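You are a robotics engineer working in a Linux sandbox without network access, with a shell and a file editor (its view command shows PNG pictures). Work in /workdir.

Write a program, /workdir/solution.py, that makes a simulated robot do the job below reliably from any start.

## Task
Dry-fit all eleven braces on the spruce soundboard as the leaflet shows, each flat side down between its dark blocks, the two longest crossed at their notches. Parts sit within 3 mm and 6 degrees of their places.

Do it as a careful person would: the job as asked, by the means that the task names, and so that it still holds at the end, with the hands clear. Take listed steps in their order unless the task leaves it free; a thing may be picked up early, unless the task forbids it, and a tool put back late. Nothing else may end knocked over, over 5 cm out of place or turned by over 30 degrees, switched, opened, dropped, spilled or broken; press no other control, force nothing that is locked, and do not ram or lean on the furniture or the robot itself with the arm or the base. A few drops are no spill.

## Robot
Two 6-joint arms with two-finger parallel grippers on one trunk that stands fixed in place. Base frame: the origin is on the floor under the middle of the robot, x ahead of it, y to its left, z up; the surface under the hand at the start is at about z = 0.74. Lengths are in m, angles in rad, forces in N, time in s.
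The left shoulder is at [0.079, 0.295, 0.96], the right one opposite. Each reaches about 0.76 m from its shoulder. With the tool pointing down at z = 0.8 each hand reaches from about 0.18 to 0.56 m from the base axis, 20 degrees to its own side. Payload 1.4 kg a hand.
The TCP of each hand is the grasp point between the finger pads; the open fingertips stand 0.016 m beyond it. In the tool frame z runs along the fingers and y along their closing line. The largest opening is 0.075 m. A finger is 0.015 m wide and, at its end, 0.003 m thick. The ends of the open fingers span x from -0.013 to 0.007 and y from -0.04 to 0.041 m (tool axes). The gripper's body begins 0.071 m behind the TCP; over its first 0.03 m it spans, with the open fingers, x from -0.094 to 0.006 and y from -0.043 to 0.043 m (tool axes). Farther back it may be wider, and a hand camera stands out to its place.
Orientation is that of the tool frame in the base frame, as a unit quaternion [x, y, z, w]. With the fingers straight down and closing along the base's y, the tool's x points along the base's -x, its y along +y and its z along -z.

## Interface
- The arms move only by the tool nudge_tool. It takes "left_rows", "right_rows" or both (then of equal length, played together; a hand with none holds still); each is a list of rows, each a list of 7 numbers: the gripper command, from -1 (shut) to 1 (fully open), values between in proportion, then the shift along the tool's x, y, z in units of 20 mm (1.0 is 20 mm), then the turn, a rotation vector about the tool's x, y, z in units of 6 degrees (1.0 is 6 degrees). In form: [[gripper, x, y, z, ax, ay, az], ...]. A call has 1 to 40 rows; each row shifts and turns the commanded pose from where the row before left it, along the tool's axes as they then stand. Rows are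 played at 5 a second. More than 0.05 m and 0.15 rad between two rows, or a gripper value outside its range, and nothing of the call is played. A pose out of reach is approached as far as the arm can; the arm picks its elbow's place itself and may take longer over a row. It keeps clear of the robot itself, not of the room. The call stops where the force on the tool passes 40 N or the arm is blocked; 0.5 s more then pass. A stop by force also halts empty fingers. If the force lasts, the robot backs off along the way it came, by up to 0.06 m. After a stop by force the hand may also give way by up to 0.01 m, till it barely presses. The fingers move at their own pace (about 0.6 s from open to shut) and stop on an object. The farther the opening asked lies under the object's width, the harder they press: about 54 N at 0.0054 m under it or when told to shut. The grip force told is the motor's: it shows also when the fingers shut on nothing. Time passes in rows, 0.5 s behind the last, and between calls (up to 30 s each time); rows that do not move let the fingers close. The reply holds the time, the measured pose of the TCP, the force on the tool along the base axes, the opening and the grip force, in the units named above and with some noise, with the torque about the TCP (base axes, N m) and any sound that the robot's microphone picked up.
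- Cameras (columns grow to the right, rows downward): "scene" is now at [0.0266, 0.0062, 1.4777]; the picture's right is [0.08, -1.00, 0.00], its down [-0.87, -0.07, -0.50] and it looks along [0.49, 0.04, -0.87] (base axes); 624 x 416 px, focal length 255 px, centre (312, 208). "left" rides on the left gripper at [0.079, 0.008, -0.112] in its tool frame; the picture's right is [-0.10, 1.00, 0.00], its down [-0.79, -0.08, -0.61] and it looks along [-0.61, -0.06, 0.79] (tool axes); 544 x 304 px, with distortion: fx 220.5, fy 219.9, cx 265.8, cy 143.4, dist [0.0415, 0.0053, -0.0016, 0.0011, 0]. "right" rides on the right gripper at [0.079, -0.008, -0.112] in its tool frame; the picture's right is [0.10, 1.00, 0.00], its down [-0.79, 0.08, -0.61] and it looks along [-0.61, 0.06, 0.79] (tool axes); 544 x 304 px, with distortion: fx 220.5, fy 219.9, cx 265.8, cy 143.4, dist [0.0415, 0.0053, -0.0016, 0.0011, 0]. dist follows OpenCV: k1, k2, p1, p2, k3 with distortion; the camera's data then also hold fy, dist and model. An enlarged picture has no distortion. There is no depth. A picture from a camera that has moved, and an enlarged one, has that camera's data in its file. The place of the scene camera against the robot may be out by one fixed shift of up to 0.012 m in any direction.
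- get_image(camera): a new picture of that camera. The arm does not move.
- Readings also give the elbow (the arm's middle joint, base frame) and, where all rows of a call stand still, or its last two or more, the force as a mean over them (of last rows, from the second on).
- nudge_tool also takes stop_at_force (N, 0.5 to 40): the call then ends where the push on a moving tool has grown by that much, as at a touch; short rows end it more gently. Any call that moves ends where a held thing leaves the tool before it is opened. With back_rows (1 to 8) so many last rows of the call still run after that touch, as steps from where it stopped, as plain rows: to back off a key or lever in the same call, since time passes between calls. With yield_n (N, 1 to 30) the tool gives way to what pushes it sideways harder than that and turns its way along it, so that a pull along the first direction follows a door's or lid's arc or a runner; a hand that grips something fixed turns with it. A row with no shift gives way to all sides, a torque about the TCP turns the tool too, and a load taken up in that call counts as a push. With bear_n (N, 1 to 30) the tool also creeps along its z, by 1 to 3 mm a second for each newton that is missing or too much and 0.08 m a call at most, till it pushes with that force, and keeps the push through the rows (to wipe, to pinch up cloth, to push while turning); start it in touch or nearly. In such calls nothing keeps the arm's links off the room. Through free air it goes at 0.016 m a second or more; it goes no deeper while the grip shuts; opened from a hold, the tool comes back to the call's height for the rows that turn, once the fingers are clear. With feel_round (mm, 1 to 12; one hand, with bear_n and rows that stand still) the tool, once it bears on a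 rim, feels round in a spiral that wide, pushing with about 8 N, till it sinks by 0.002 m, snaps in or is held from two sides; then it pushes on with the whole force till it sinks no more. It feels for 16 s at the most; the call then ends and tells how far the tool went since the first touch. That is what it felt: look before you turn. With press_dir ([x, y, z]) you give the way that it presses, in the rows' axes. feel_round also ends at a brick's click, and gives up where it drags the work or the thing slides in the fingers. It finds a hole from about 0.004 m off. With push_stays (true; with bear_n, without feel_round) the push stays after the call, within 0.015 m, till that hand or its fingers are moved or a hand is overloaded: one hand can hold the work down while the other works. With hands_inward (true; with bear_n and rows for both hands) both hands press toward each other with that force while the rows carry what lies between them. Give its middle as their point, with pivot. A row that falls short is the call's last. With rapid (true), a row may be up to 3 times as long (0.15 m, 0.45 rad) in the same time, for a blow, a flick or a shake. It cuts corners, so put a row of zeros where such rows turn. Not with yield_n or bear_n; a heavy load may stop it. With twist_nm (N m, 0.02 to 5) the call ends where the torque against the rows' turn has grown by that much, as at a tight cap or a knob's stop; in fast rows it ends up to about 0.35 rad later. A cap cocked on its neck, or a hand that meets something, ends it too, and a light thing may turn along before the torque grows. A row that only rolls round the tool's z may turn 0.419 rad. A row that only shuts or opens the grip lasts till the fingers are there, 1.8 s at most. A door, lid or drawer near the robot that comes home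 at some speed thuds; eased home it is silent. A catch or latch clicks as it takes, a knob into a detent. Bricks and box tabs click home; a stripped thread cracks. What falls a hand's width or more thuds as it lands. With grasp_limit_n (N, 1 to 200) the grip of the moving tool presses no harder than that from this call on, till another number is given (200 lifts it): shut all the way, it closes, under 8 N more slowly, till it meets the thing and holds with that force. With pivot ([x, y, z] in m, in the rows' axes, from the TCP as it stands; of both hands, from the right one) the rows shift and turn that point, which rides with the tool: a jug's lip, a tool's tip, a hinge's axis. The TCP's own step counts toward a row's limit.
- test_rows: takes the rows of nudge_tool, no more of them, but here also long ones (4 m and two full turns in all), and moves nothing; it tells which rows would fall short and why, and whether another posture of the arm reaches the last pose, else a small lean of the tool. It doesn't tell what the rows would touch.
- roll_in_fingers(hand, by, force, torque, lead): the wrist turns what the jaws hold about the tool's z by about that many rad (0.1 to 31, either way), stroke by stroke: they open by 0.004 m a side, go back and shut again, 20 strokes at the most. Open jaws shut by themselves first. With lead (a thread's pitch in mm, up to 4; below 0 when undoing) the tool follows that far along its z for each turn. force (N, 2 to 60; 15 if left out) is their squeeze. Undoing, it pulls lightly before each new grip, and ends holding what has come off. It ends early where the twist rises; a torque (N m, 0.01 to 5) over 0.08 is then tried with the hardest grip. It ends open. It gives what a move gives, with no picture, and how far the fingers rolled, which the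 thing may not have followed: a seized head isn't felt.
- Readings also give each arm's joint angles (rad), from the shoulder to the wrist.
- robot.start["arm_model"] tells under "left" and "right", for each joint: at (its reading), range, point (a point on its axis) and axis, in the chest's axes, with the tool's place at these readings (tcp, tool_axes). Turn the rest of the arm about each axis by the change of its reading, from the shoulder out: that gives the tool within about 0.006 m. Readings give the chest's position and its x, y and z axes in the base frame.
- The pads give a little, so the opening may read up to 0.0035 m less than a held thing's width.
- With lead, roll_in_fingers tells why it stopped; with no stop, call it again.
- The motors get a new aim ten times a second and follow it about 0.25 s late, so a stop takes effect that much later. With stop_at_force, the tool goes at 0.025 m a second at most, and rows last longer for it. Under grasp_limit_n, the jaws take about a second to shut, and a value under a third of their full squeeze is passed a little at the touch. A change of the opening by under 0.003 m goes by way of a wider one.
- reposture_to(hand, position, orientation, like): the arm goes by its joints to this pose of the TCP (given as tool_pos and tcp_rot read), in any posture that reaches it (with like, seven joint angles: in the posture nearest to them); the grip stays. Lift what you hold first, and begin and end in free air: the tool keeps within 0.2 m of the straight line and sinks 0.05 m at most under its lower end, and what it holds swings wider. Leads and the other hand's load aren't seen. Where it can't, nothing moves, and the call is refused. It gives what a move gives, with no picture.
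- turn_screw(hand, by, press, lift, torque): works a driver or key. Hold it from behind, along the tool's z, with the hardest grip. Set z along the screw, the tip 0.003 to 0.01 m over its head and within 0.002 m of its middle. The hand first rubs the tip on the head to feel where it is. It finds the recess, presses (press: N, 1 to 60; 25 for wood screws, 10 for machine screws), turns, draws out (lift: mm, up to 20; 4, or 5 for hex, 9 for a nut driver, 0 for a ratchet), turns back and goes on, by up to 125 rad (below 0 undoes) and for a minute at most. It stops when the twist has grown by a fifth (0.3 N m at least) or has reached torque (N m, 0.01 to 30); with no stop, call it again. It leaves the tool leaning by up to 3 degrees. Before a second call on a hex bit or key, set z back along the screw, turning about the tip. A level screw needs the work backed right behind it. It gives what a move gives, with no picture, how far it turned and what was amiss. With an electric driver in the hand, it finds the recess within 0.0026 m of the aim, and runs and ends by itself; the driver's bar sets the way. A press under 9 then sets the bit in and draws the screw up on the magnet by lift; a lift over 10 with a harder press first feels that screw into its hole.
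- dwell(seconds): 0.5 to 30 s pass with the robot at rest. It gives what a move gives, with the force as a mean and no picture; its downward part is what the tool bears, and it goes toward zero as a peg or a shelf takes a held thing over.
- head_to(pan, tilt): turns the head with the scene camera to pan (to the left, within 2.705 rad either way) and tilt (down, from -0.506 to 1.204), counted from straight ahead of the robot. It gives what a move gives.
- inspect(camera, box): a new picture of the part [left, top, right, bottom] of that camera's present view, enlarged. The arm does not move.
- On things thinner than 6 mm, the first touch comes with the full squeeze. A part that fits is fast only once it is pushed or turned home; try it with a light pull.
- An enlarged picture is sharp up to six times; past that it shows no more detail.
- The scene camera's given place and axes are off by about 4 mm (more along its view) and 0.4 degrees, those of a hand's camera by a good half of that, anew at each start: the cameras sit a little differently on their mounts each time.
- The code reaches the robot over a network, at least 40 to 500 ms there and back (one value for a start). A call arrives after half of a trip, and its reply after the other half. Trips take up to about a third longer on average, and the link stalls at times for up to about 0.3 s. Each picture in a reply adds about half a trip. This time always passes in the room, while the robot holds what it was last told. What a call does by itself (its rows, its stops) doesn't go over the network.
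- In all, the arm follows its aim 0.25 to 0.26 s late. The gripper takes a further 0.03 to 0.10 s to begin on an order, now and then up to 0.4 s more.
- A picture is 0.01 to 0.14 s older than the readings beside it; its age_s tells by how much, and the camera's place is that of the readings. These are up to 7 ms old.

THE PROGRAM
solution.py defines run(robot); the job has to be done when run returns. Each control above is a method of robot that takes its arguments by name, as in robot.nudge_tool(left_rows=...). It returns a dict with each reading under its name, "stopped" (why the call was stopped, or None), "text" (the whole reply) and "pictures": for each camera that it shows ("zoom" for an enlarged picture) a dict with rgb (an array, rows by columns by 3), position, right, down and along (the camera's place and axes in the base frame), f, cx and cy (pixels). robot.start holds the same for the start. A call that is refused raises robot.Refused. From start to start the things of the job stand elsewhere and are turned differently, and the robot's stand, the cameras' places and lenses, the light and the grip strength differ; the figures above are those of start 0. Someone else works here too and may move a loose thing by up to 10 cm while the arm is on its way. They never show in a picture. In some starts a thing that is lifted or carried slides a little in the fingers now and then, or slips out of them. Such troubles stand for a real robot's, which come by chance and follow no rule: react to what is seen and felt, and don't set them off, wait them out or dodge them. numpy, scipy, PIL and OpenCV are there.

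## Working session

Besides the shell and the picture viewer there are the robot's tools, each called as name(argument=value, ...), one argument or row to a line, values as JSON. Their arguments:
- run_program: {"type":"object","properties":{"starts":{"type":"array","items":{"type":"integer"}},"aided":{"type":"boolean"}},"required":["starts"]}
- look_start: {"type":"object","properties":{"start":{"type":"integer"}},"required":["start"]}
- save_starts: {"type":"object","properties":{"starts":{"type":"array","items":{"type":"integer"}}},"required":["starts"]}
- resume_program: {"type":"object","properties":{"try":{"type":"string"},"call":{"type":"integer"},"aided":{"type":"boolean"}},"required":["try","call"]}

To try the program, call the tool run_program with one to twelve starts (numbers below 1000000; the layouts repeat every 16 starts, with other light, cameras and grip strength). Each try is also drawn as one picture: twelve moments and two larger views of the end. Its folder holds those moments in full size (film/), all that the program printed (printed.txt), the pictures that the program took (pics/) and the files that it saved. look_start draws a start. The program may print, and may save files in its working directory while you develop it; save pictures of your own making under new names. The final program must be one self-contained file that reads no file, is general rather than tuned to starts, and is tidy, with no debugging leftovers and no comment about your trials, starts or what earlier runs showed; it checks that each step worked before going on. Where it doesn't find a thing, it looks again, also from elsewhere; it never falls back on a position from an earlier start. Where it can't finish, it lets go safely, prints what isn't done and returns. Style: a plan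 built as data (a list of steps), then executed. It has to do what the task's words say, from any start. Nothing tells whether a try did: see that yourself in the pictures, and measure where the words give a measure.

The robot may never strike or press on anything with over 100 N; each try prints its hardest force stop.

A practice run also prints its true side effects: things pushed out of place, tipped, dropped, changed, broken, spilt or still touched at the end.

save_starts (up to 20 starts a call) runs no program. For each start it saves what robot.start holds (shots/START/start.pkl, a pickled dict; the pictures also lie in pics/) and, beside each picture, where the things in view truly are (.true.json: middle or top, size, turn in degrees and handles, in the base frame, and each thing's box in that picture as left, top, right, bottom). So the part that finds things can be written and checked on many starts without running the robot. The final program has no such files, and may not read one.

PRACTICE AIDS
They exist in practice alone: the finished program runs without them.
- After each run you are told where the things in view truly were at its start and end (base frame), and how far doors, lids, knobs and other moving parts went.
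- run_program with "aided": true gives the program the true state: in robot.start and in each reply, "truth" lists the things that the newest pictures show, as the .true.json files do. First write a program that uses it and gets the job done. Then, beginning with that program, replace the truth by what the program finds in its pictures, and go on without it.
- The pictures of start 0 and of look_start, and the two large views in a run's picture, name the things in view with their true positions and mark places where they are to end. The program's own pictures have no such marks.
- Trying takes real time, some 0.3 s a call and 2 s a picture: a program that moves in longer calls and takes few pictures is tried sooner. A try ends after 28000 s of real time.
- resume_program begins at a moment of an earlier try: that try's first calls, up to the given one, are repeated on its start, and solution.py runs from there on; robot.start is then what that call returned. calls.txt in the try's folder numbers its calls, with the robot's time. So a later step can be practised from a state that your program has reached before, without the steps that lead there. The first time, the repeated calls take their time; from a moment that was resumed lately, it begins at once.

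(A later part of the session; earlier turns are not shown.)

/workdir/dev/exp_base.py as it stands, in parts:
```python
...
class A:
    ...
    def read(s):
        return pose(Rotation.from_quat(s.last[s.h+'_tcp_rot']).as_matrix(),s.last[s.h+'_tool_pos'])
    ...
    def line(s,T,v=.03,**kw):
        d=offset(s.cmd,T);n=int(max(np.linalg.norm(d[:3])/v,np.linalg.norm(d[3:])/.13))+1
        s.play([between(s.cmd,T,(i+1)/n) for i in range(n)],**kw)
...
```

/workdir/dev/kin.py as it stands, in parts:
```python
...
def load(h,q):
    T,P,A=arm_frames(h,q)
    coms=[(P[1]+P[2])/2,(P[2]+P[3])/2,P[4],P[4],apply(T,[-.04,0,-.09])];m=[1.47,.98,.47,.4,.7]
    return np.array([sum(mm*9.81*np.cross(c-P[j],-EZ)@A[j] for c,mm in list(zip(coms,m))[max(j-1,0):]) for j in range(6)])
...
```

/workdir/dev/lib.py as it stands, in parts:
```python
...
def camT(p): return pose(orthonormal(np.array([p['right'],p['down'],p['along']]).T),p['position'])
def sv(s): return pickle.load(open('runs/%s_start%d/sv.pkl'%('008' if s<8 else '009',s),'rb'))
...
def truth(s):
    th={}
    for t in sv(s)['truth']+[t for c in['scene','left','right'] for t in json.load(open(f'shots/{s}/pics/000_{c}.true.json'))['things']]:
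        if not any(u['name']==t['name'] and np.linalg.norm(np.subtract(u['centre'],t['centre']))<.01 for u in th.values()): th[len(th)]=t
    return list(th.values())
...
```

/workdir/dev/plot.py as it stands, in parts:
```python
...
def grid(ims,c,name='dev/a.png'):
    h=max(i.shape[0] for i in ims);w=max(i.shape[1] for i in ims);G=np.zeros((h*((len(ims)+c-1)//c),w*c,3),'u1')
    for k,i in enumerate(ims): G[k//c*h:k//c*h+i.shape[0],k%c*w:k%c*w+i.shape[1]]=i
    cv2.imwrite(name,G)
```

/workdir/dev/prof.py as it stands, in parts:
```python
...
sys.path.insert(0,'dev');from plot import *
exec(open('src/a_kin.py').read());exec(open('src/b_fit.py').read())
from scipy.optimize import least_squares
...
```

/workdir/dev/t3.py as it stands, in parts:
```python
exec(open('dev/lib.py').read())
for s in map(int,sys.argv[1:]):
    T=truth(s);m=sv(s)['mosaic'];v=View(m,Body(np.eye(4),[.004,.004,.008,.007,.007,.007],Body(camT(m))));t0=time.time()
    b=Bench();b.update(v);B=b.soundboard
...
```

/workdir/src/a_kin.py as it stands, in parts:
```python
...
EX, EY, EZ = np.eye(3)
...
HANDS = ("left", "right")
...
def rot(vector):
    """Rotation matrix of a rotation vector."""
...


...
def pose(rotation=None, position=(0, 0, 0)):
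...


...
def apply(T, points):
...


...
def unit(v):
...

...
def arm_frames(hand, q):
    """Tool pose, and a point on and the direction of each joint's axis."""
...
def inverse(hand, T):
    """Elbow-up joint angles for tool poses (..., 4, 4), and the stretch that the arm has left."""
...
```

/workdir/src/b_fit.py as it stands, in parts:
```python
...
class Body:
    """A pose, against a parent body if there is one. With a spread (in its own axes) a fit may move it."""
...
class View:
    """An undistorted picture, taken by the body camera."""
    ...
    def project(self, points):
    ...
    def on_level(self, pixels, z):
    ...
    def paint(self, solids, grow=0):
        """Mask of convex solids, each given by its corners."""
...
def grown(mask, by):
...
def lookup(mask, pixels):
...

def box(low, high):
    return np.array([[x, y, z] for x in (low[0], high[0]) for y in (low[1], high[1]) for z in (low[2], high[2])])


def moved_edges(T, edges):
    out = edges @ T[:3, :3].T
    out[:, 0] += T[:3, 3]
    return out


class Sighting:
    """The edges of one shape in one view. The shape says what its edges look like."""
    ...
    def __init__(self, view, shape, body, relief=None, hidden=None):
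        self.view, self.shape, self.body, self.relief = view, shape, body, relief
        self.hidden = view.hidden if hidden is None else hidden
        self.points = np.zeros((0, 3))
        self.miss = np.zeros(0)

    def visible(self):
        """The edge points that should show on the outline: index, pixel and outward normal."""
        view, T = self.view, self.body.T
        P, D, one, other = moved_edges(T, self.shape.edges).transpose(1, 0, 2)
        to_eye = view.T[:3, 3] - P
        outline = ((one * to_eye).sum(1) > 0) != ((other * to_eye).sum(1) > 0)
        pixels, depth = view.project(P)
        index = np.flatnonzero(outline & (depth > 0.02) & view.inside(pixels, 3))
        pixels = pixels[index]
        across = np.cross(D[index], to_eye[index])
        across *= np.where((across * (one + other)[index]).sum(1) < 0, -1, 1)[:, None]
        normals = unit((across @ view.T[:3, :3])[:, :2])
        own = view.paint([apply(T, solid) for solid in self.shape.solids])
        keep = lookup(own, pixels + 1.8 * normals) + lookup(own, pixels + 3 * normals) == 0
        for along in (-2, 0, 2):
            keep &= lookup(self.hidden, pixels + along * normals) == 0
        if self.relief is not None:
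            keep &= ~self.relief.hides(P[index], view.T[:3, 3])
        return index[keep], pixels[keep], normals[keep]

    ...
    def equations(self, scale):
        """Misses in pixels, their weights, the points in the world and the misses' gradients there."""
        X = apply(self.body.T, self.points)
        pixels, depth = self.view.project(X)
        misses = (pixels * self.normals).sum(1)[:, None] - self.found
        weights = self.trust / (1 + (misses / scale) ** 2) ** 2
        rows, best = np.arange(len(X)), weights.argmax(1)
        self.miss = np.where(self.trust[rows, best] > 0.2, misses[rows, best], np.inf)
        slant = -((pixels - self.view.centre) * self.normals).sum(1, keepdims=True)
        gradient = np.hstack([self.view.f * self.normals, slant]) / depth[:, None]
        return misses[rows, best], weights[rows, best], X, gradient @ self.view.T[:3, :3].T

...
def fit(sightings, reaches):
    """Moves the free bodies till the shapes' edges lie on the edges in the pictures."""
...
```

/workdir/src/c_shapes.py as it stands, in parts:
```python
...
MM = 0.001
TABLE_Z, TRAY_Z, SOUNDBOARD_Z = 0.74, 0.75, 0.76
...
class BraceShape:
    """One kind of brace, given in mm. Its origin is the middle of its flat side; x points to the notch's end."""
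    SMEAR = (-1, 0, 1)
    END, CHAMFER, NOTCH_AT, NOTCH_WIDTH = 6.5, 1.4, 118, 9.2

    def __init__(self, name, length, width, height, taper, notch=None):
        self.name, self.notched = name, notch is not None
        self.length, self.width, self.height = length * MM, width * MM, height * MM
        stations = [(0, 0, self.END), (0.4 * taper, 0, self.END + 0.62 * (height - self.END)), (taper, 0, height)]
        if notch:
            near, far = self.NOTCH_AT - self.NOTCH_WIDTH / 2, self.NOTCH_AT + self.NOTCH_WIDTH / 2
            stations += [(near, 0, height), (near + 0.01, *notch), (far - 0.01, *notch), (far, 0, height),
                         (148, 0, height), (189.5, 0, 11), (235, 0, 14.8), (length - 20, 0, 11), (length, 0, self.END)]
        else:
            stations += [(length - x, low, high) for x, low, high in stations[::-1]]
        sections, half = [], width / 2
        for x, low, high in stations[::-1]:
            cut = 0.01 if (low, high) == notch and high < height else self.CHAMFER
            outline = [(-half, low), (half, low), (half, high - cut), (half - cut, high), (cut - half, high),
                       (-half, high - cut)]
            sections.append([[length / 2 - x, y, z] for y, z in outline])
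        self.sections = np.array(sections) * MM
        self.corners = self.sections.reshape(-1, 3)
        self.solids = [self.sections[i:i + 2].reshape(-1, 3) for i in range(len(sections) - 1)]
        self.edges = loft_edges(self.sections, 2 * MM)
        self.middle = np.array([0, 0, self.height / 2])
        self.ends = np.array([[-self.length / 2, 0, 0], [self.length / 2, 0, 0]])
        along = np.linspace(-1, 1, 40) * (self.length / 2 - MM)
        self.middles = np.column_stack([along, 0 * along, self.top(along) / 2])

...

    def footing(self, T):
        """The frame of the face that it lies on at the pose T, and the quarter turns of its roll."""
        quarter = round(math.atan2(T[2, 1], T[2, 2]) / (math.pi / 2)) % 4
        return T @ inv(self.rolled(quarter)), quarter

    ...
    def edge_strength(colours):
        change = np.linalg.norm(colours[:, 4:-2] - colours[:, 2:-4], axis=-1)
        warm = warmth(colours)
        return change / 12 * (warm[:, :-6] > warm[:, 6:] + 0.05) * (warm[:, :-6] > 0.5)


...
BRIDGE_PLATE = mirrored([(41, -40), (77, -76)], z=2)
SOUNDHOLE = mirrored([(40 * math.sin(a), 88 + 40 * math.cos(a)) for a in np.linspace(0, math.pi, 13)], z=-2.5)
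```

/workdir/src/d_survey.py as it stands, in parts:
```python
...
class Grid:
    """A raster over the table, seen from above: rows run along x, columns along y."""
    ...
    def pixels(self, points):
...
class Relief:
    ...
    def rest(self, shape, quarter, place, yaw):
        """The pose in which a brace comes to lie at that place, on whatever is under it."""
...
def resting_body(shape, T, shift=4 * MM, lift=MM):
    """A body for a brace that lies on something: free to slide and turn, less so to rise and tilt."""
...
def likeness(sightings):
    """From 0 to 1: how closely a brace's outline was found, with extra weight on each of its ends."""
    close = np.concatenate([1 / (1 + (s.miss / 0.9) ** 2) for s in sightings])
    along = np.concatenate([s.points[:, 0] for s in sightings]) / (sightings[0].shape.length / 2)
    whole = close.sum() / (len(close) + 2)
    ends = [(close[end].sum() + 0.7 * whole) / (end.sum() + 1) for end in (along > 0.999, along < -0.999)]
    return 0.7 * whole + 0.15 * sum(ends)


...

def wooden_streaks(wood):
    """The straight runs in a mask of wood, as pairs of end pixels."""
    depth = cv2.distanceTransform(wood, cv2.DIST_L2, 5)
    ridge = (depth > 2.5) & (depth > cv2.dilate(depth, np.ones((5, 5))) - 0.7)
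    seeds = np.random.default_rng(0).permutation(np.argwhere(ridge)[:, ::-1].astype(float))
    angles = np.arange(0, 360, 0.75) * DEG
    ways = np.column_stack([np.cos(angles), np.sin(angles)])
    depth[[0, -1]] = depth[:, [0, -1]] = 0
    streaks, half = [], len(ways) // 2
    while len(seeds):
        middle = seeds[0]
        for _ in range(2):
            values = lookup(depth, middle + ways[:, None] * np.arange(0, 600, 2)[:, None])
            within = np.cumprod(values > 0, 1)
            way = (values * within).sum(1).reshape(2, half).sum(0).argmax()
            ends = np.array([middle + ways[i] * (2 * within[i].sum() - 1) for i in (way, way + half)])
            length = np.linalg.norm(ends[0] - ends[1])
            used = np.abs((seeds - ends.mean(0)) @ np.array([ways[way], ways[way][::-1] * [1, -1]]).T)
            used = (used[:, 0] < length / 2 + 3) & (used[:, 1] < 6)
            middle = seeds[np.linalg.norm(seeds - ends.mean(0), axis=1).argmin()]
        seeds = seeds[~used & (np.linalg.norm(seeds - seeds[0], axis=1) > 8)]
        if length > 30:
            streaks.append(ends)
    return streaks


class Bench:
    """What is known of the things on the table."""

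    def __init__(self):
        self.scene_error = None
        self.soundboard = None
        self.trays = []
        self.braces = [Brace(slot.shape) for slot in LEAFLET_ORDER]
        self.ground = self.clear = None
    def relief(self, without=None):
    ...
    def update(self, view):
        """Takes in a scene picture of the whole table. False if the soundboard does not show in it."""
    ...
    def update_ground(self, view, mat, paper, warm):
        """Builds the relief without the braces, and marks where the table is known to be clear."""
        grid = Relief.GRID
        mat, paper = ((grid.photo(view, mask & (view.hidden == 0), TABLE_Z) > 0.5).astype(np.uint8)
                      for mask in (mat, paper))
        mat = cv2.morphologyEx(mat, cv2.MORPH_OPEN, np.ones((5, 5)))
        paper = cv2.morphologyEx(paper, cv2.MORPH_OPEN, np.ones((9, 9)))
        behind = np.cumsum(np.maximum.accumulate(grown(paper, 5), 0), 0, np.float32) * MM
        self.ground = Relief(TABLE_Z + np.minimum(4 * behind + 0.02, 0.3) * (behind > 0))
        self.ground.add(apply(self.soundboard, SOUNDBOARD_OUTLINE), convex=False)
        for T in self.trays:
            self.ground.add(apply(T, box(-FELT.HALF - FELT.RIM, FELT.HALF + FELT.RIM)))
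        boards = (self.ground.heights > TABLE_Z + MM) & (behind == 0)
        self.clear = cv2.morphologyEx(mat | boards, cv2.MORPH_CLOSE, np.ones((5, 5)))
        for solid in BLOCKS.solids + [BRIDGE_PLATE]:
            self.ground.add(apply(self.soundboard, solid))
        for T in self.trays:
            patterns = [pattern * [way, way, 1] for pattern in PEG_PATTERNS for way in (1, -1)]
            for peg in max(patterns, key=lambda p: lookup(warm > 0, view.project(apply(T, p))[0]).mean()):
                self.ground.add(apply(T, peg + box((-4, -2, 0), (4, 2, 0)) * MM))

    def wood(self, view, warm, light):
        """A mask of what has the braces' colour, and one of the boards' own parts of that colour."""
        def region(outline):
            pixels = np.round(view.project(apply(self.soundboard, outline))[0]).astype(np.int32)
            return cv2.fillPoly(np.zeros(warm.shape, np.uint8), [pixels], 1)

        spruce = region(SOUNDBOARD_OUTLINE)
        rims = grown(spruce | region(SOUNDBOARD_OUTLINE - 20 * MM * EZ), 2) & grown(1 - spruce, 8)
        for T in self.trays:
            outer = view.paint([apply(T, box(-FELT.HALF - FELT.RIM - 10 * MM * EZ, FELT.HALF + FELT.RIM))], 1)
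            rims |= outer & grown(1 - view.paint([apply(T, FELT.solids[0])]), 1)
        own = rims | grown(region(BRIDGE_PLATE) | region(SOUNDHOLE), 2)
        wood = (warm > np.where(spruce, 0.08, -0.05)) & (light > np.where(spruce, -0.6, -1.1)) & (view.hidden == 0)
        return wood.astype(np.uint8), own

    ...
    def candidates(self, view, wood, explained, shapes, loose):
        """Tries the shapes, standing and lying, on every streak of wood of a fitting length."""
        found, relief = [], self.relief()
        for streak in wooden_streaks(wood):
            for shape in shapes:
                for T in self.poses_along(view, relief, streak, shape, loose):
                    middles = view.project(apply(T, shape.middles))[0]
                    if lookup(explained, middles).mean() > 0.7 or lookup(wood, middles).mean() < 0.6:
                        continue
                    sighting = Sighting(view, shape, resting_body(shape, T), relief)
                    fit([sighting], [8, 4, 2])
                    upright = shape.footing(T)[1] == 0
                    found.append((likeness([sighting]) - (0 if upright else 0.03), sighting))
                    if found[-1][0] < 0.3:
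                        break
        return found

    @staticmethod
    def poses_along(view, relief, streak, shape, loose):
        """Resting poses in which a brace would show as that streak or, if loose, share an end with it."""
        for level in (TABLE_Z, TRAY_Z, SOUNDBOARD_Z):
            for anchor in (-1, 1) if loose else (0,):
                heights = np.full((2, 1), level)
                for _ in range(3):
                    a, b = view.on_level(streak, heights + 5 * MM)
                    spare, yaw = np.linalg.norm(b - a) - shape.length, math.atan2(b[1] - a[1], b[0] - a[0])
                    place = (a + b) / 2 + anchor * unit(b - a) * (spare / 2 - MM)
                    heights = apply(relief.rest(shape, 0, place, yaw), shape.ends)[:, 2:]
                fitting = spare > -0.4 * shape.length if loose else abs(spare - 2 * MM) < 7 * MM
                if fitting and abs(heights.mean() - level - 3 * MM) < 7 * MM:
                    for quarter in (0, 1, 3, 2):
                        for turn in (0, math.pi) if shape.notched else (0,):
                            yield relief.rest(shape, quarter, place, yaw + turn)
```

View /workdir/dev/a.png

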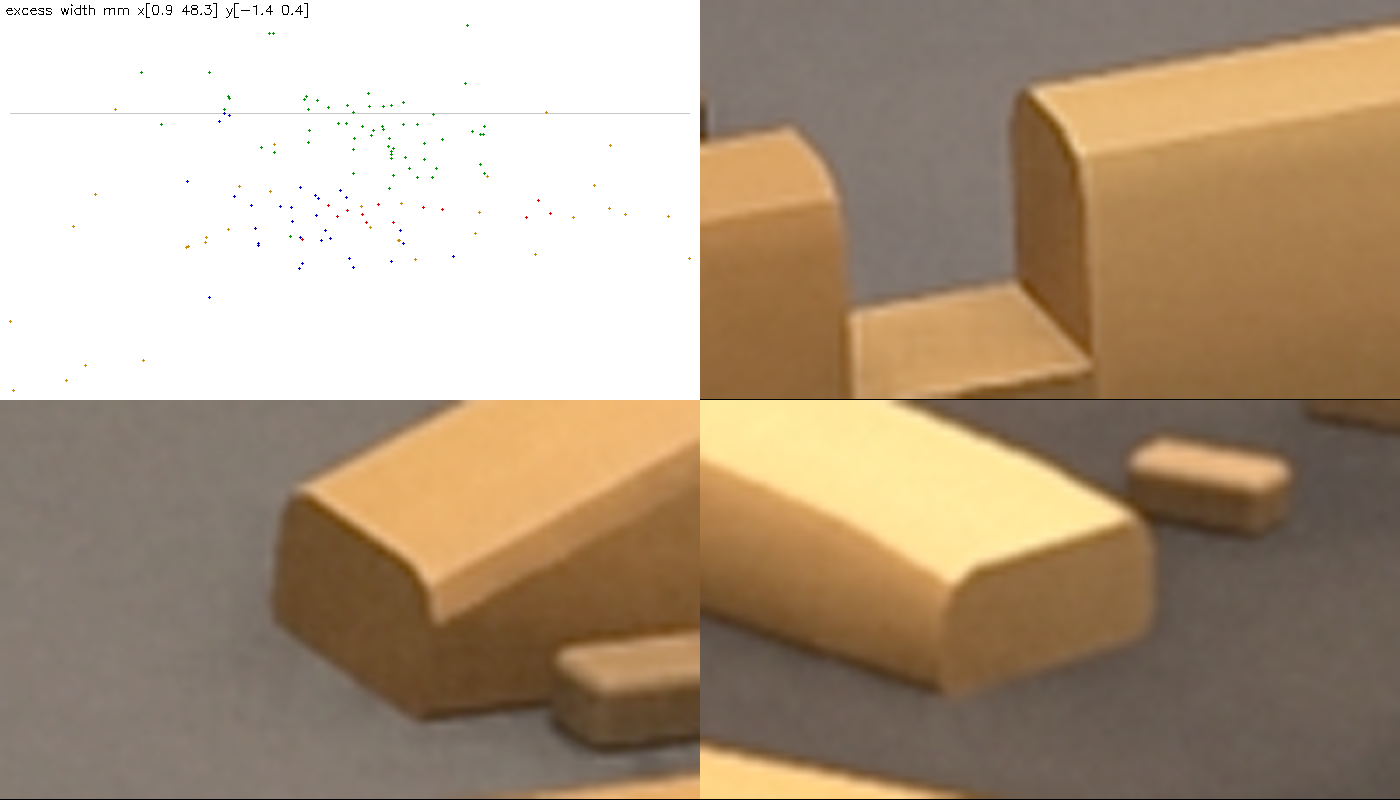

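```bash
cd /workdir && python3 - <<'E'
s=open('src/c_shapes.py').read()
s=s.replace('END, CHAMFER, NOTCH_AT, NOTCH_WIDTH = 6.5, 1.4, 118, 9.2','END, NOTCH_AT, NOTCH_WIDTH = 6.5, 118, 9.2')
s=s.replace('''else self.CHAMFER
            outline = [(-half, low), (half, low), (half, high - cut), (half - cut, high), (cut - half, high),
                       (-half, high - cut)]''','''else min(0.27 * width, 2.1)
            outline = [(-half, low), (half, low), (half, high - 1.2 * cut), (half - cut, high), (cut - half, high),
                       (-half, high - 1.2 * cut)]''')
open('src/c_shapes.py','w').write(s)
s=open('src/b_fit.py').read()
s=s.replace('''        for along in (-2, 0, 2):
''','''        self.in_frame = keep.sum()
        for along in (-2, 0, 2):
''').replace('''        self.miss = np.zeros(0)

    def visible''','''        self.miss = np.zeros(0)
        self.in_frame = 0

    def visible''')
open('src/b_fit.py','w').write(s)
s=open('src/d_survey.py').read()
s=s.replace('''    whole = close.sum() / (len(close) + 2)
''','''    unseen = 0.3 * (sum(s.in_frame for s in sightings) - len(close))
    whole = (close.sum() + 0.3 * unseen) / (len(close) + unseen + 2)
''')
s=s.replace('''def wooden_streaks(wood):
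    """The straight runs in a mask of wood, as pairs of end pixels."""
    depth = cv2.distanceTransform(wood, cv2.DIST_L2, 5)
''','''def wooden_streaks(wood, explained):
    """The straight runs of unexplained wood in a mask, as pairs of end pixels."""
    depth = cv2.distanceTransform(wood & (1 - explained), cv2.DIST_L2, 5) + 0.01 * explained
''')
s=s.replace('''            way = (values * within).sum(1).reshape(2, half).sum(0).argmax()
            ends = np.array([middle + ways[i] * (2 * within[i].sum() - 1) for i in (way, way + half)])
''','''            values *= np.cumprod(values > 0, 1) * (np.cumsum(values < 0.5, 1) < 20)
            way = values.sum(1).reshape(2, half).sum(0).argmax()
            ends = np.array([middle + ways[i] * (2 * np.flatnonzero(values[i] > 1.5)[-1] + 2)
                             for i in (way, way + half)])
''').replace('''            within = np.cumprod(values > 0, 1)
''','').replace('wooden_streaks(wood):','wooden_streaks(wood, explained):')
s=s.replace('''        own = rims | grown(region(BRIDGE_PLATE) | region(SOUNDHOLE), 2)
''','''        corners = cv2.convexHull(cv2.findNonZero(self.clear))[:, 0, ::-1] * MM + Grid.LOW
        beyond = 1 - view.paint([np.column_stack([corners, np.full(len(corners), TABLE_Z)])])
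        own = rims | grown(region(BRIDGE_PLATE) | region(SOUNDHOLE) | beyond, 2)
''').replace("and one of the boards' own parts of that colour","and one of the parts of table and boards that have it too")
s=s.replace('''        self.clear = cv2.morphologyEx(mat | boards, cv2.MORPH_CLOSE, np.ones((5, 5)))
''','''        _, labels, sizes, _ = cv2.connectedComponentsWithStats(
            cv2.morphologyEx(mat | boards, cv2.MORPH_CLOSE, np.ones((5, 5))))
        self.clear = (labels == 1 + sizes[1:, cv2.CC_STAT_AREA].argmax()).astype(np.uint8)
''')
s=s.replace('''        for level in (TABLE_Z, TRAY_Z, SOUNDBOARD_Z):
            for anchor in (-1, 1) if loose else (0,):
                heights = np.full((2, 1), level)
                for _ in range(3):
                    a, b = view.on_level(streak, heights + 5 * MM)
                    spare, yaw = np.linalg.norm(b - a) - shape.length, math.atan2(b[1] - a[1], b[0] - a[0])
                    place = (a + b) / 2 + anchor * unit(b - a) * (spare / 2 - MM)
                    heights = apply(relief.rest(shape, 0, place, yaw), shape.ends)[:, 2:]
                fitting = spare > -0.4 * shape.length if loose else abs(spare - 2 * MM) < 7 * MM
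                if fitting and abs(heights.mean() - level - 3 * MM) < 7 * MM:
                    for quarter in (0, 1, 3, 2):
                        for turn in (0, math.pi) if shape.notched else (0,):
                            yield relief.rest(shape, quarter, place, yaw + turn)
''','''        for anchor in (-1, 1) if loose else (0,):
            tried = []
            for level in (TABLE_Z, TRAY_Z, SOUNDBOARD_Z + 5 * MM):
                heights = np.full((2, 1), level)
                for _ in range(3):
                    a, b = view.on_level(streak, heights + 5 * MM)
                    spare, yaw = np.linalg.norm(b - a) - shape.length, math.atan2(b[1] - a[1], b[0] - a[0])
                    place = (a + b) / 2 + anchor * unit(b - a) * (spare / 2 - MM)
                    heights = apply(relief.rest(shape, 0, place, yaw), shape.ends)[:, 2:]
                fitting = spare > -0.55 * shape.length if loose else abs(spare) < 9 * MM
                if fitting and all(np.abs(heights - other).max() > 3 * MM for other in tried):
                    tried.append(heights)
                    yield place, yaw
''').replace('def poses_along','def places_along').replace('"""Resting poses in which a brace','"""Places and directions in which a brace')
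s=s.replace('''                for T in self.poses_along(view, relief, streak, shape, loose):
                    middles = view.project(apply(T, shape.middles))[0]
                    if lookup(explained, middles).mean() > 0.7 or lookup(wood, middles).mean() < 0.6:
                        continue
                    sighting = Sighting(view, shape, resting_body(shape, T), relief)
                    fit([sighting], [8, 4, 2])
                    upright = shape.footing(T)[1] == 0
                    found.append((likeness([sighting]) - (0 if upright else 0.03), sighting))
                    if found[-1][0] < 0.3:
                        break
''','''                for place, yaw in self.places_along(view, relief, streak, shape, loose):
                    for quarter, turn, doubt in shape.ways_to_lie():
                        T = relief.rest(shape, quarter, place, yaw + turn)
                        if lookup(wood, view.project(apply(T, shape.middles))[0]).mean() < 0.6:
                            continue
                        sighting = Sighting(view, shape, resting_body(shape, T), relief)
                        fit([sighting], [8, 4, 2])
                        found.append((likeness([sighting]) - doubt, sighting))
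                        if found[-1][0] < 0.3:
                            break
''')
open('src/d_survey.py','w').write(s)
s=open('src/c_shapes.py').read()
s=s.replace('''    def footing(self, T):''','''    def ways_to_lie(self):
        """Quarter turns of roll, turn end for end, and how much less likely that is than standing."""
        return [(quarter, turn, doubt) for quarter, doubt in ((0, 0), (1, 0.02), (3, 0.02), (2, 0.04))
                for turn in ((0, math.pi) if self.notched else (0,))]

    def footing(self, T):''')
open('src/c_shapes.py','w').write(s)
E
cat > dev/par.sh <<'E'
export OMP_NUM_THREADS=1 OPENBLAS_NUM_THREADS=1; python3 $1 0 1 2 3 4 5 6 7 > /tmp/o1 2>&1 & python3 $1 8 9 10 11 12 13 14 15 > /tmp/o2 2>&1; wait; cat /tmp/o1 /tmp/o2
E
sh dev/par.sh dev/t3.py
```

```text
Traceback (most recent call last):
  File "/workdir/dev/t3.py", line 4, in <module>
    b=Bench();b.update(v);B=b.soundboard
              ~~~~~~~~^^^
  File "src/d_survey.py", line 206, in update
    self.update_braces(view, *self.wood(view, warm, light))
    ~~~~~~~~~~~~~~~~~~^^^^^^^^^^^^^^^^^^^^^^^^^^^^^^^^^^^^^
  File "src/d_survey.py", line 275, in update_braces
    found = self.candidates(view, wood, own | taken, {b.shape: None for b in missing}, loose=least < 0.7)
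  File "src/d_survey.py", line 286, in candidates
    for streak in wooden_streaks(wood, explained):
                  ~~~~~~~~~~~~~~^^^^^^^^^^^^^^^^^
  File "src/d_survey.py", line 169, in wooden_streaks
    ends = np.array([middle + ways[i] * (2 * np.flatnonzero(values[i] > 1.5)[-1] + 2)
                                             ~~~~~~~~~~~~~~~~~~~~~~~~~~~~~~~^^^^
IndexError: index -1 is out of bounds for axis 0 with size 0
Traceback (most recent call last):
  File "/workdir/dev/t3.py", line 4, in <module>
    b=Bench();b.update(v);B=b.soundboard
              ~~~~~~~~^^^
  File "src/d_survey.py", line 206, in update
    self.update_braces(view, *self.wood(view, warm, light))
    ~~~~~~~~~~~~~~~~~~^^^^^^^^^^^^^^^^^^^^^^^^^^^^^^^^^^^^^
  File "src/d_survey.py", line 275, in update_braces
    found = self.candidates(view, wood, own | taken, {b.shape: None for b in missing}, loose=least < 0.7)
  File "src/d_survey.py", line 286, in candidates
    for streak in wooden_streaks(wood, explained):
                  ~~~~~~~~~~~~~~^^^^^^^^^^^^^^^^^
  File "src/d_survey.py", line 169, in wooden_streaks
    ends = np.array([middle + ways[i] * (2 * np.flatnonzero(values[i] > 1.5)[-1] + 2)
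                                             ~~~~~~~~~~~~~~~~~~~~~~~~~~~~~~~^^^^
IndexError: index -1 is out of bounds for axis 0 with size 0
```

```bash
cd /workdir && python3 - <<'E'
s=open('src/d_survey.py').read()
l='    depth[[0, -1]] = depth[:, [0, -1]] = 0\n'
s=s.replace(l,'').replace('    ridge = (depth',l+'    ridge = (depth')
open('src/d_survey.py','w').write(s)
E
sh dev/par.sh dev/t3.py
```

```text
0 5.6s [0.7, 0.2] [ 0.89  0.93  0.86  0.93  0.96  0.81  0.91  0.87  0.87  0.87  0.87]
    reversed short cross brace
    medium tone bar [ 4.1   0.27 -5.99] tilt 4/8 score 0.81 [0.144, 0.007, 0.014]
1 4.2s [0.9, 0.7] [ 0.9   0.93  0.87  0.91  0.97  0.83  0.78  0.88  0.84  0.9   0.89]
    short tone bar [ 4.92  7.31 -8.21] tilt 90/10 score 0.78 [0.106, 0.007, 0.013]
2 3.7s [1.1, 0.2] [ 0.87  0.92  0.87  0.85  0.95  0.9   0.92  0.9   0.9   0.88  0.82]
3 3.5s [1.0, 0.2] [ 0.9   0.93  0.91  0.94  0.95  0.92  0.85  0.87  0.84  0.91  0.86]
    short tone bar [-0.22  1.35  0.48] tilt 3/0 score 0.85 [0.106, 0.007, 0.013]
4 5.6s [0.7, 0.3] [ 0.89  0.9   0.96  0.94  0.92  0.88  0.93  0.92  0.85  0.88  0.84]
5 6.1s [0.8, 0.4] [ 0.87  0.92  0.8   0.91  0.8   0.84  0.93  0.88  0.87  0.87  0.85]
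    flat neck graft [ 4.61 -2.92 -5.65] tilt 1/16 score 0.80 [0.124, 0.015, 0.009]
6 5.1s [0.2, 0.7] [ 0.89  0.9   0.85  0.94  0.88  0.83  0.87  0.9   0.87  0.86  0.78]
    short tone bar [ 0.69  2.    0.31] tilt 1/0 score 0.87 [0.106, 0.007, 0.013]
7 4.6s [0.6, 0.4] [ 0.9   0.91  0.9   0.88  0.88  0.87  0.91  0.89  0.82  0.86  0.8 ]
8 6.4s [0.9, 0.7] [ 0.89  0.93  0.9   0.89  0.87  0.88  0.92  0.91  0.9   0.87]
   MISSING long tone bar
    short tone bar [ 0.23  0.91  0.66] tilt 5/0 score 0.88 [0.106, 0.007, 0.013]
9 3.4s [1.0, 0.1] [ 0.82  0.93  0.81  0.91  0.92  0.93  0.95  0.91  0.9   0.88  0.8 ]
10 3.6s [1.3, 0.3] [ 0.9   0.9   0.95  0.86  0.95  0.82  0.85  0.87  0.86  0.91  0.88]
    medium tone bar [ 0.52 -0.62 -0.15] tilt 5/0 score 0.82 [0.144, 0.007, 0.014]
    short tone bar [ 5.2   4.2  -5.41] tilt 2/6 score 0.85 [0.106, 0.007, 0.013]
11 5.1s [1.0, 0.4] [ 0.88  0.9   0.95  0.91  0.94  0.87  0.94  0.88  0.88  0.85  0.83]
    short cross brace [-0.19 -0.74  0.57] tilt 4/0 score 0.90 [0.29, 0.008, 0.016]
    reversed short cross brace
12 4.0s [0.3, 0.7] [ 0.87  0.92  0.97  0.67  0.88  0.78  0.93  0.91  0.89  0.88  0.81]
13 5.9s [0.6, 0.8] [ 0.86  0.92  0.81  0.91  0.78  0.92  0.86  0.91  0.88  0.92  0.82]
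    short tone bar [ 9.11  7.82 -9.38] tilt 1/0 score 0.86 [0.106, 0.007, 0.013]
14 4.8s [0.4, 0.8] [ 0.92  0.92  0.92  0.93  0.9   0.91  0.96  0.88  0.87  0.88  0.86]
    medium tone bar [ 0.29 -0.47  0.  ] tilt 4/0 score 0.91 [0.144, 0.007, 0.014]
15 4.6s [0.2, 1.0] [ 0.88  0.93  0.93  0.93  0.92  0.88  0.86  0.9   0.89  0.88  0.84]
    short tone bar [ 1.12  2.16 -0.19] tilt 8/7 score 0.86 [0.106, 0.007, 0.013]
```

```bash
cd /workdir && cat > dev/t4.py <<'E'
exec(open('dev/lib.py').read())
ims=[];W=[]
ow=Bench.wood
def w(self,*a): W.append(ow(self,*a));return W[-1]
Bench.wood=w
for s,n in((8,'long tone bar'),(12,'thick shoulder bar'),(1,'short tone bar'),(5,'flat neck graft')):
    m=sv(s)['mosaic'];v=View(m,Body(np.eye(4),[.004,.004,.008,.007,.007,.007],Body(camT(m))))
    b=Bench();b.update(v);t=[t for t in truth(s) if t['name']==n][0];print(t)
    x,y=v.project(np.array(t['centre']))[0].astype(int);im=v.rgb.astype('u1')[...,::-1].copy();mk=np.dstack([W[-1][1]*255,W[-1][0]*200,W[-1][0]*200]).astype('u1')
    for a,c in wooden_streaks(*W[-1]): cv2.line(mk,a.astype(int).tolist(),c.astype(int).tolist(),(0,0,255))
    ims+=[cv2.resize(i[y-170:y+170,x-60:x+60],None,fx=2,fy=2) for i in((im,mk) if s>7 else (im,))]
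grid(ims,6)
E
python3 dev/t4.py
```

```text
{'name': 'long tone bar', 'centre': [0.412, -0.25, 0.743], 'size': [0.17, 0.007, 0.015], 'yaw': 178.0, 'tilt': 90, 'foot_top_z': [0.74, 0.747]}
{'name': 'thick shoulder bar', 'centre': [0.378, 0.201, 0.746], 'size': [0.196, 0.012, 0.017], 'yaw': 0.0, 'tilt': 90, 'foot_top_z': [0.74, 0.752]}
{'name': 'short tone bar', 'centre': [0.479, 0.482, 0.752], 'size': [0.106, 0.007, 0.013], 'yaw': 151.0, 'tilt': 10, 'foot_top_z': [0.74, 0.764]}
{'name': 'flat neck graft', 'centre': [0.572, -0.334, 0.75], 'size': [0.124, 0.015, 0.009], 'yaw': 171.0, 'tilt': 16, 'foot_top_z': [0.74, 0.76]}
```

View /workdir/dev/a.png

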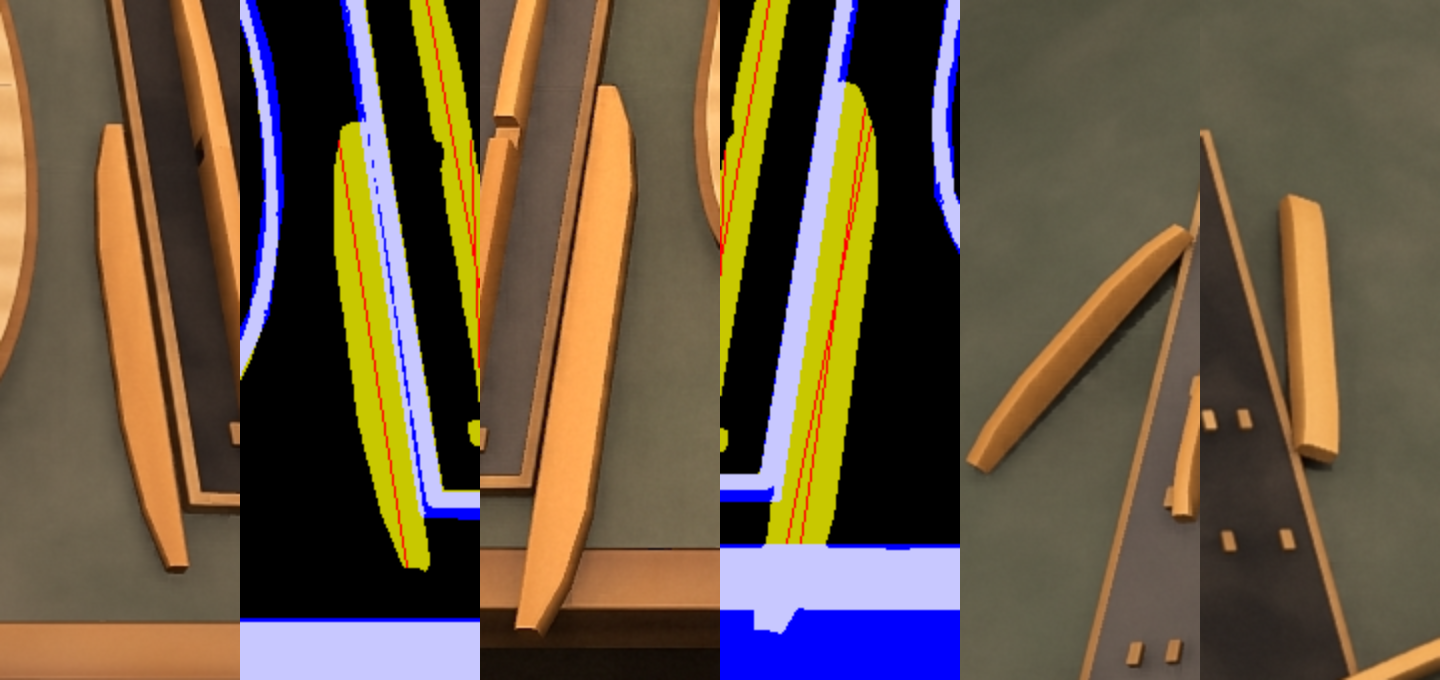

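```bash
cd /workdir && python3 - <<'E'
s=open('src/c_shapes.py').read()
s=s.replace('''        return change / 12 * (warm[:, :-6] > warm[:, 6:] + 0.05) * (warm[:, :-6] > 0.5)
''','''        warmer = warm[:, :-6] > warm[:, 6:] + 0.05
        brighter = colours[:, :-6, 0] > 1.4 * colours[:, 6:, 0]
        return np.where(warmer, change / 12, brighter * 0.5 * change / (change + 30)) * (warm[:, :-6] > 0.5)
''')
open('src/c_shapes.py','w').write(s)
s=open('src/b_fit.py').read()
s=s.replace('self.trust[rows, best] > 0.2','self.trust[rows, best] > 0.15')
open('src/b_fit.py','w').write(s)
s=open('src/d_survey.py').read()
a=s.index('    streaks, half = []');b=s.index('class Bench')
s=s[:a]+'''    streaks, half = [], len(ways) // 2

    def runs(starts, directions):
        values = lookup(depth, starts[:, None] + directions[:, None] * np.arange(0, 600, 2)[:, None])
        return values * np.cumprod(values > 0, 1) * (np.cumsum(values < 0.5, 1) < 20)

    while len(seeds):
        middle = seeds[:1]
        for _ in range(2):
            way = ways[runs(middle, ways).sum(1).reshape(2, half).sum(0).argmax()]
            across = way[::-1] * [1, -1]
            lanes = middle + np.arange(-4, 5, 2)[:, None] * across
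            ends = np.array([middle[0] + w * (2 * np.nonzero(runs(lanes, w[None]) > 1.5)[1].max() + 2)
                             for w in (way, -way)])
            middle = seeds[[np.linalg.norm(seeds - ends.mean(0), axis=1).argmin()]]
        length, apart = np.linalg.norm(ends[0] - ends[1]), seeds - ends.mean(0)
        used = (np.abs(apart @ way) < length / 2 + 3) & (np.abs(apart @ across) < 6)
        seeds = seeds[~used & (np.linalg.norm(seeds - seeds[0], axis=1) > 8)]
        if length > 30:
            streaks.append(ends)
    return streaks


'''+s[b:]
s=s.replace('found[-1][0] < 0.3:','found[-1][0] < 0.25:')
open('src/d_survey.py','w').write(s)
E
sh dev/par.sh dev/t3.py | cut -c1-110
```

```text
0 5.1s [0.7, 0.2] [ 0.9   0.94  0.87  0.93  0.96  0.82  0.92  0.87  0.87  0.87  0.87]
    reversed short cross brace
    medium tone bar [ 4.09  0.28 -5.99] tilt 4/8 score 0.82 [0.144, 0.007, 0.014]
1 4.5s [0.9, 0.7] [ 0.9   0.93  0.87  0.91  0.97  0.84  0.78  0.88  0.84  0.9   0.89]
    short tone bar [ 4.95  7.3  -8.22] tilt 90/10 score 0.78 [0.106, 0.007, 0.013]
2 4.2s [1.1, 0.2] [ 0.87  0.92  0.88  0.87  0.95  0.89  0.92  0.9   0.9   0.87  0.82]
3 3.6s [1.0, 0.2] [ 0.9   0.92  0.91  0.94  0.95  0.92  0.85  0.87  0.84  0.91  0.87]
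    short tone bar [-0.21  1.35  0.47] tilt 3/0 score 0.85 [0.106, 0.007, 0.013]
4 5.2s [0.7, 0.3] [ 0.88  0.92  0.95  0.94  0.94  0.88  0.93  0.93  0.86  0.87  0.86]
5 5.8s [0.8, 0.4] [ 0.87  0.91  0.82  0.91  0.8   0.84  0.93  0.87  0.86  0.87  0.85]
    flat neck graft [ 4.61 -2.91 -5.62] tilt 1/16 score 0.82 [0.124, 0.015, 0.009]
6 4.5s [0.2, 0.7] [ 0.89  0.9   0.85  0.94  0.91  0.84  0.88  0.91  0.87  0.86  0.78]
    thick shoulder bar [ 0.33  2.    0.75] tilt 2/0 score 0.94 [0.196, 0.012, 0.017]
    short tone bar [ 0.69  2.01  0.31] tilt 1/0 score 0.88 [0.106, 0.007, 0.013]
7 4.4s [0.6, 0.4] [ 0.9   0.91  0.9   0.88  0.89  0.87  0.91  0.89  0.81  0.86  0.79]
8 6.7s [0.9, 0.7] [ 0.89  0.93  0.91  0.9   0.66  0.88  0.88  0.92  0.91  0.91  0.87]
    short tone bar [ 0.23  0.91  0.66] tilt 5/0 score 0.88 [0.106, 0.007, 0.013]
9 5.2s [1.0, 0.1] [ 0.83  0.93  0.83  0.91  0.93  0.93  0.95  0.91  0.9   0.88  0.85]
10 6.2s [1.3, 0.3] [ 0.9   0.9   0.95  0.86  0.95  0.81  0.85  0.88  0.86  0.91  0.88]
    medium tone bar [ 0.49 -0.58 -0.12] tilt 5/0 score 0.81 [0.144, 0.007, 0.014]
    short tone bar [ 5.2   4.2  -5.41] tilt 2/6 score 0.85 [0.106, 0.007, 0.013]
11 5.6s [1.0, 0.4] [ 0.88  0.91  0.95  0.91  0.94  0.92  0.94  0.89  0.88  0.84  0.83]
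    short cross brace [-0.22 -0.71  0.62] tilt 4/0 score 0.91 [0.29, 0.008, 0.016]
    reversed short cross brace
12 4.9s [0.3, 0.7] [ 0.87  0.92  0.97  0.7   0.9   0.78  0.93  0.9   0.89  0.88  0.82]
    thick shoulder bar [-2.99  2.28  0.73] tilt 88/90 score 0.70 [0.196, 0.012, 0.017]
13 4.5s [0.6, 0.8] [ 0.86  0.93  0.83  0.91  0.78  0.92  0.9   0.91  0.89  0.92  0.81]
    short tone bar [ 9.1   7.84 -9.45] tilt 1/0 score 0.90 [0.106, 0.007, 0.013]
14 4.3s [0.4, 0.8] [ 0.92  0.93  0.91  0.92  0.9   0.91  0.96  0.88  0.86  0.88  0.86]
    medium tone bar [ 0.33 -0.5  -0.05] tilt 4/0 score 0.91 [0.144, 0.007, 0.014]
15 4.0s [0.2, 1.0] [ 0.87  0.93  0.93  0.93  0.92  0.89  0.88  0.9   0.89  0.9   0.83]
```

```bash
cd /workdir
cat >> src/a_kin.py <<'E'


# ---------------------------------------------------------------- the robot's bulk

FINGER = np.array([  # Outline of a pad in the tool's x and z, and the finger's thickness there.
    (0.007, -0.068, 0.024), (0.007, -0.030, 0.012), (0.007, -0.014, 0.006), (0.007, 0.0, 0.004),
    (0.007, 0.0135, 0.003), (0.005, 0.0155, 0.003), (-0.005, 0.0155, 0.003), (-0.007, 0.0135, 0.003),
    (-0.018, 0.0, 0.004), (-0.029, -0.014, 0.006), (-0.042, -0.030, 0.012), (-0.094, -0.062, 0.024)])


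def box(low, high):
    return np.array([[x, y, z] for x in (low[0], high[0]) for y in (low[1], high[1]) for z in (low[2], high[2])])


def finger_solids(gap):
    """Both fingers as convex slices, in the tool's axes."""
    return [np.array([[x, side * (gap / 2 + outer * thick), z] for x, z, thick in FINGER[[i, i + 1, -2 - i, -1 - i]]
                      for outer in (0, 1)]) for i in range(len(FINGER) // 2 - 1) for side in (-1, 1)]


HAND_SOLIDS = [box((-0.096, -0.045, -0.135), (0.008, 0.045, -0.058)),
               box((0.0, -0.016, -0.150), (0.085, 0.016, -0.120)),
               apply(pose(rot(-0.66 * EY), (0.09, 0, -0.126)), box((-0.014, -0.022, -0.013), (0.014, 0.022, 0.013)))]


def limb_solids(hand, q):
    """Upper arm, forearm and wrist as boxes in the base frame."""
    _, joints, axes = arm_frames(hand, q)
    solids = []
    for a, b, half in ((joints[1], joints[2], 0.04), (joints[2], joints[3], 0.04), (joints[3], joints[4], 0.035),
                       (joints[4], joints[4] + 0.06 * axes[4], 0.035)):
        along = unit(b - a)
        frame = pose(np.column_stack([along, axes[1], np.cross(along, axes[1])]), a)
        solids.append(apply(frame, box((-half, -half, -half), (np.linalg.norm(b - a) + half, half, half))))
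    return solids
E
python3 - <<'E'
s=open('src/b_fit.py').read();a=s.index('def box(');b=s.index('def moved_edges');open('src/b_fit.py','w').write(s[:a]+s[b:])
E
cat > dev/t6.py <<'E'
exec(open('dev/lib.py').read())
ims=[]
for s in(4,9):
    st=pickle.load(open(f'shots/{s}/start.pkl','rb'));p=st['pictures']['scene'];v=View(p,Body(camT(p)));k=1.6
    im=cv2.resize((255*(p['rgb'][...,::-1]/255.)**.6).astype('u1'),None,fx=k,fy=k)
    for h in HANDS:
        T=pose(Rotation.from_quat(st[h+'_tcp_rot']).as_matrix(),st[h+'_tool_pos'])
        for S in limb_solids(h,inverse(h,T)[0])+[apply(T,x) for x in HAND_SOLIDS]:
            cv2.polylines(im,[cv2.convexHull((v.project(S)[0]*k).astype('i4'))],True,(0,255,0))
    ims.append(im)
f=sorted(glob.glob('runs/008_start2/film/*'));print(f)
ims+=[cv2.resize(cv2.imread(x),(998,665)) for x in(f[0],f[4])]
grid(ims,2)
E
python3 dev/t6.py
```

```text
['runs/008_start2/film/00_0s.png', 'runs/008_start2/film/01_14s.png', 'runs/008_start2/film/02_41s.png', 'runs/008_start2/film/03_55s.png', 'runs/008_start2/film/04_71s.png', 'runs/008_start2/film/05_90s.png', 'runs/008_start2/film/06_112s.png', 'runs/008_start2/film/07_136s.png', 'runs/008_start2/film/08_151s.png', 'runs/008_start2/film/09_176s.png', 'runs/008_start2/film/10_217s.png', 'runs/008_start2/film/11_241s.png']
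```

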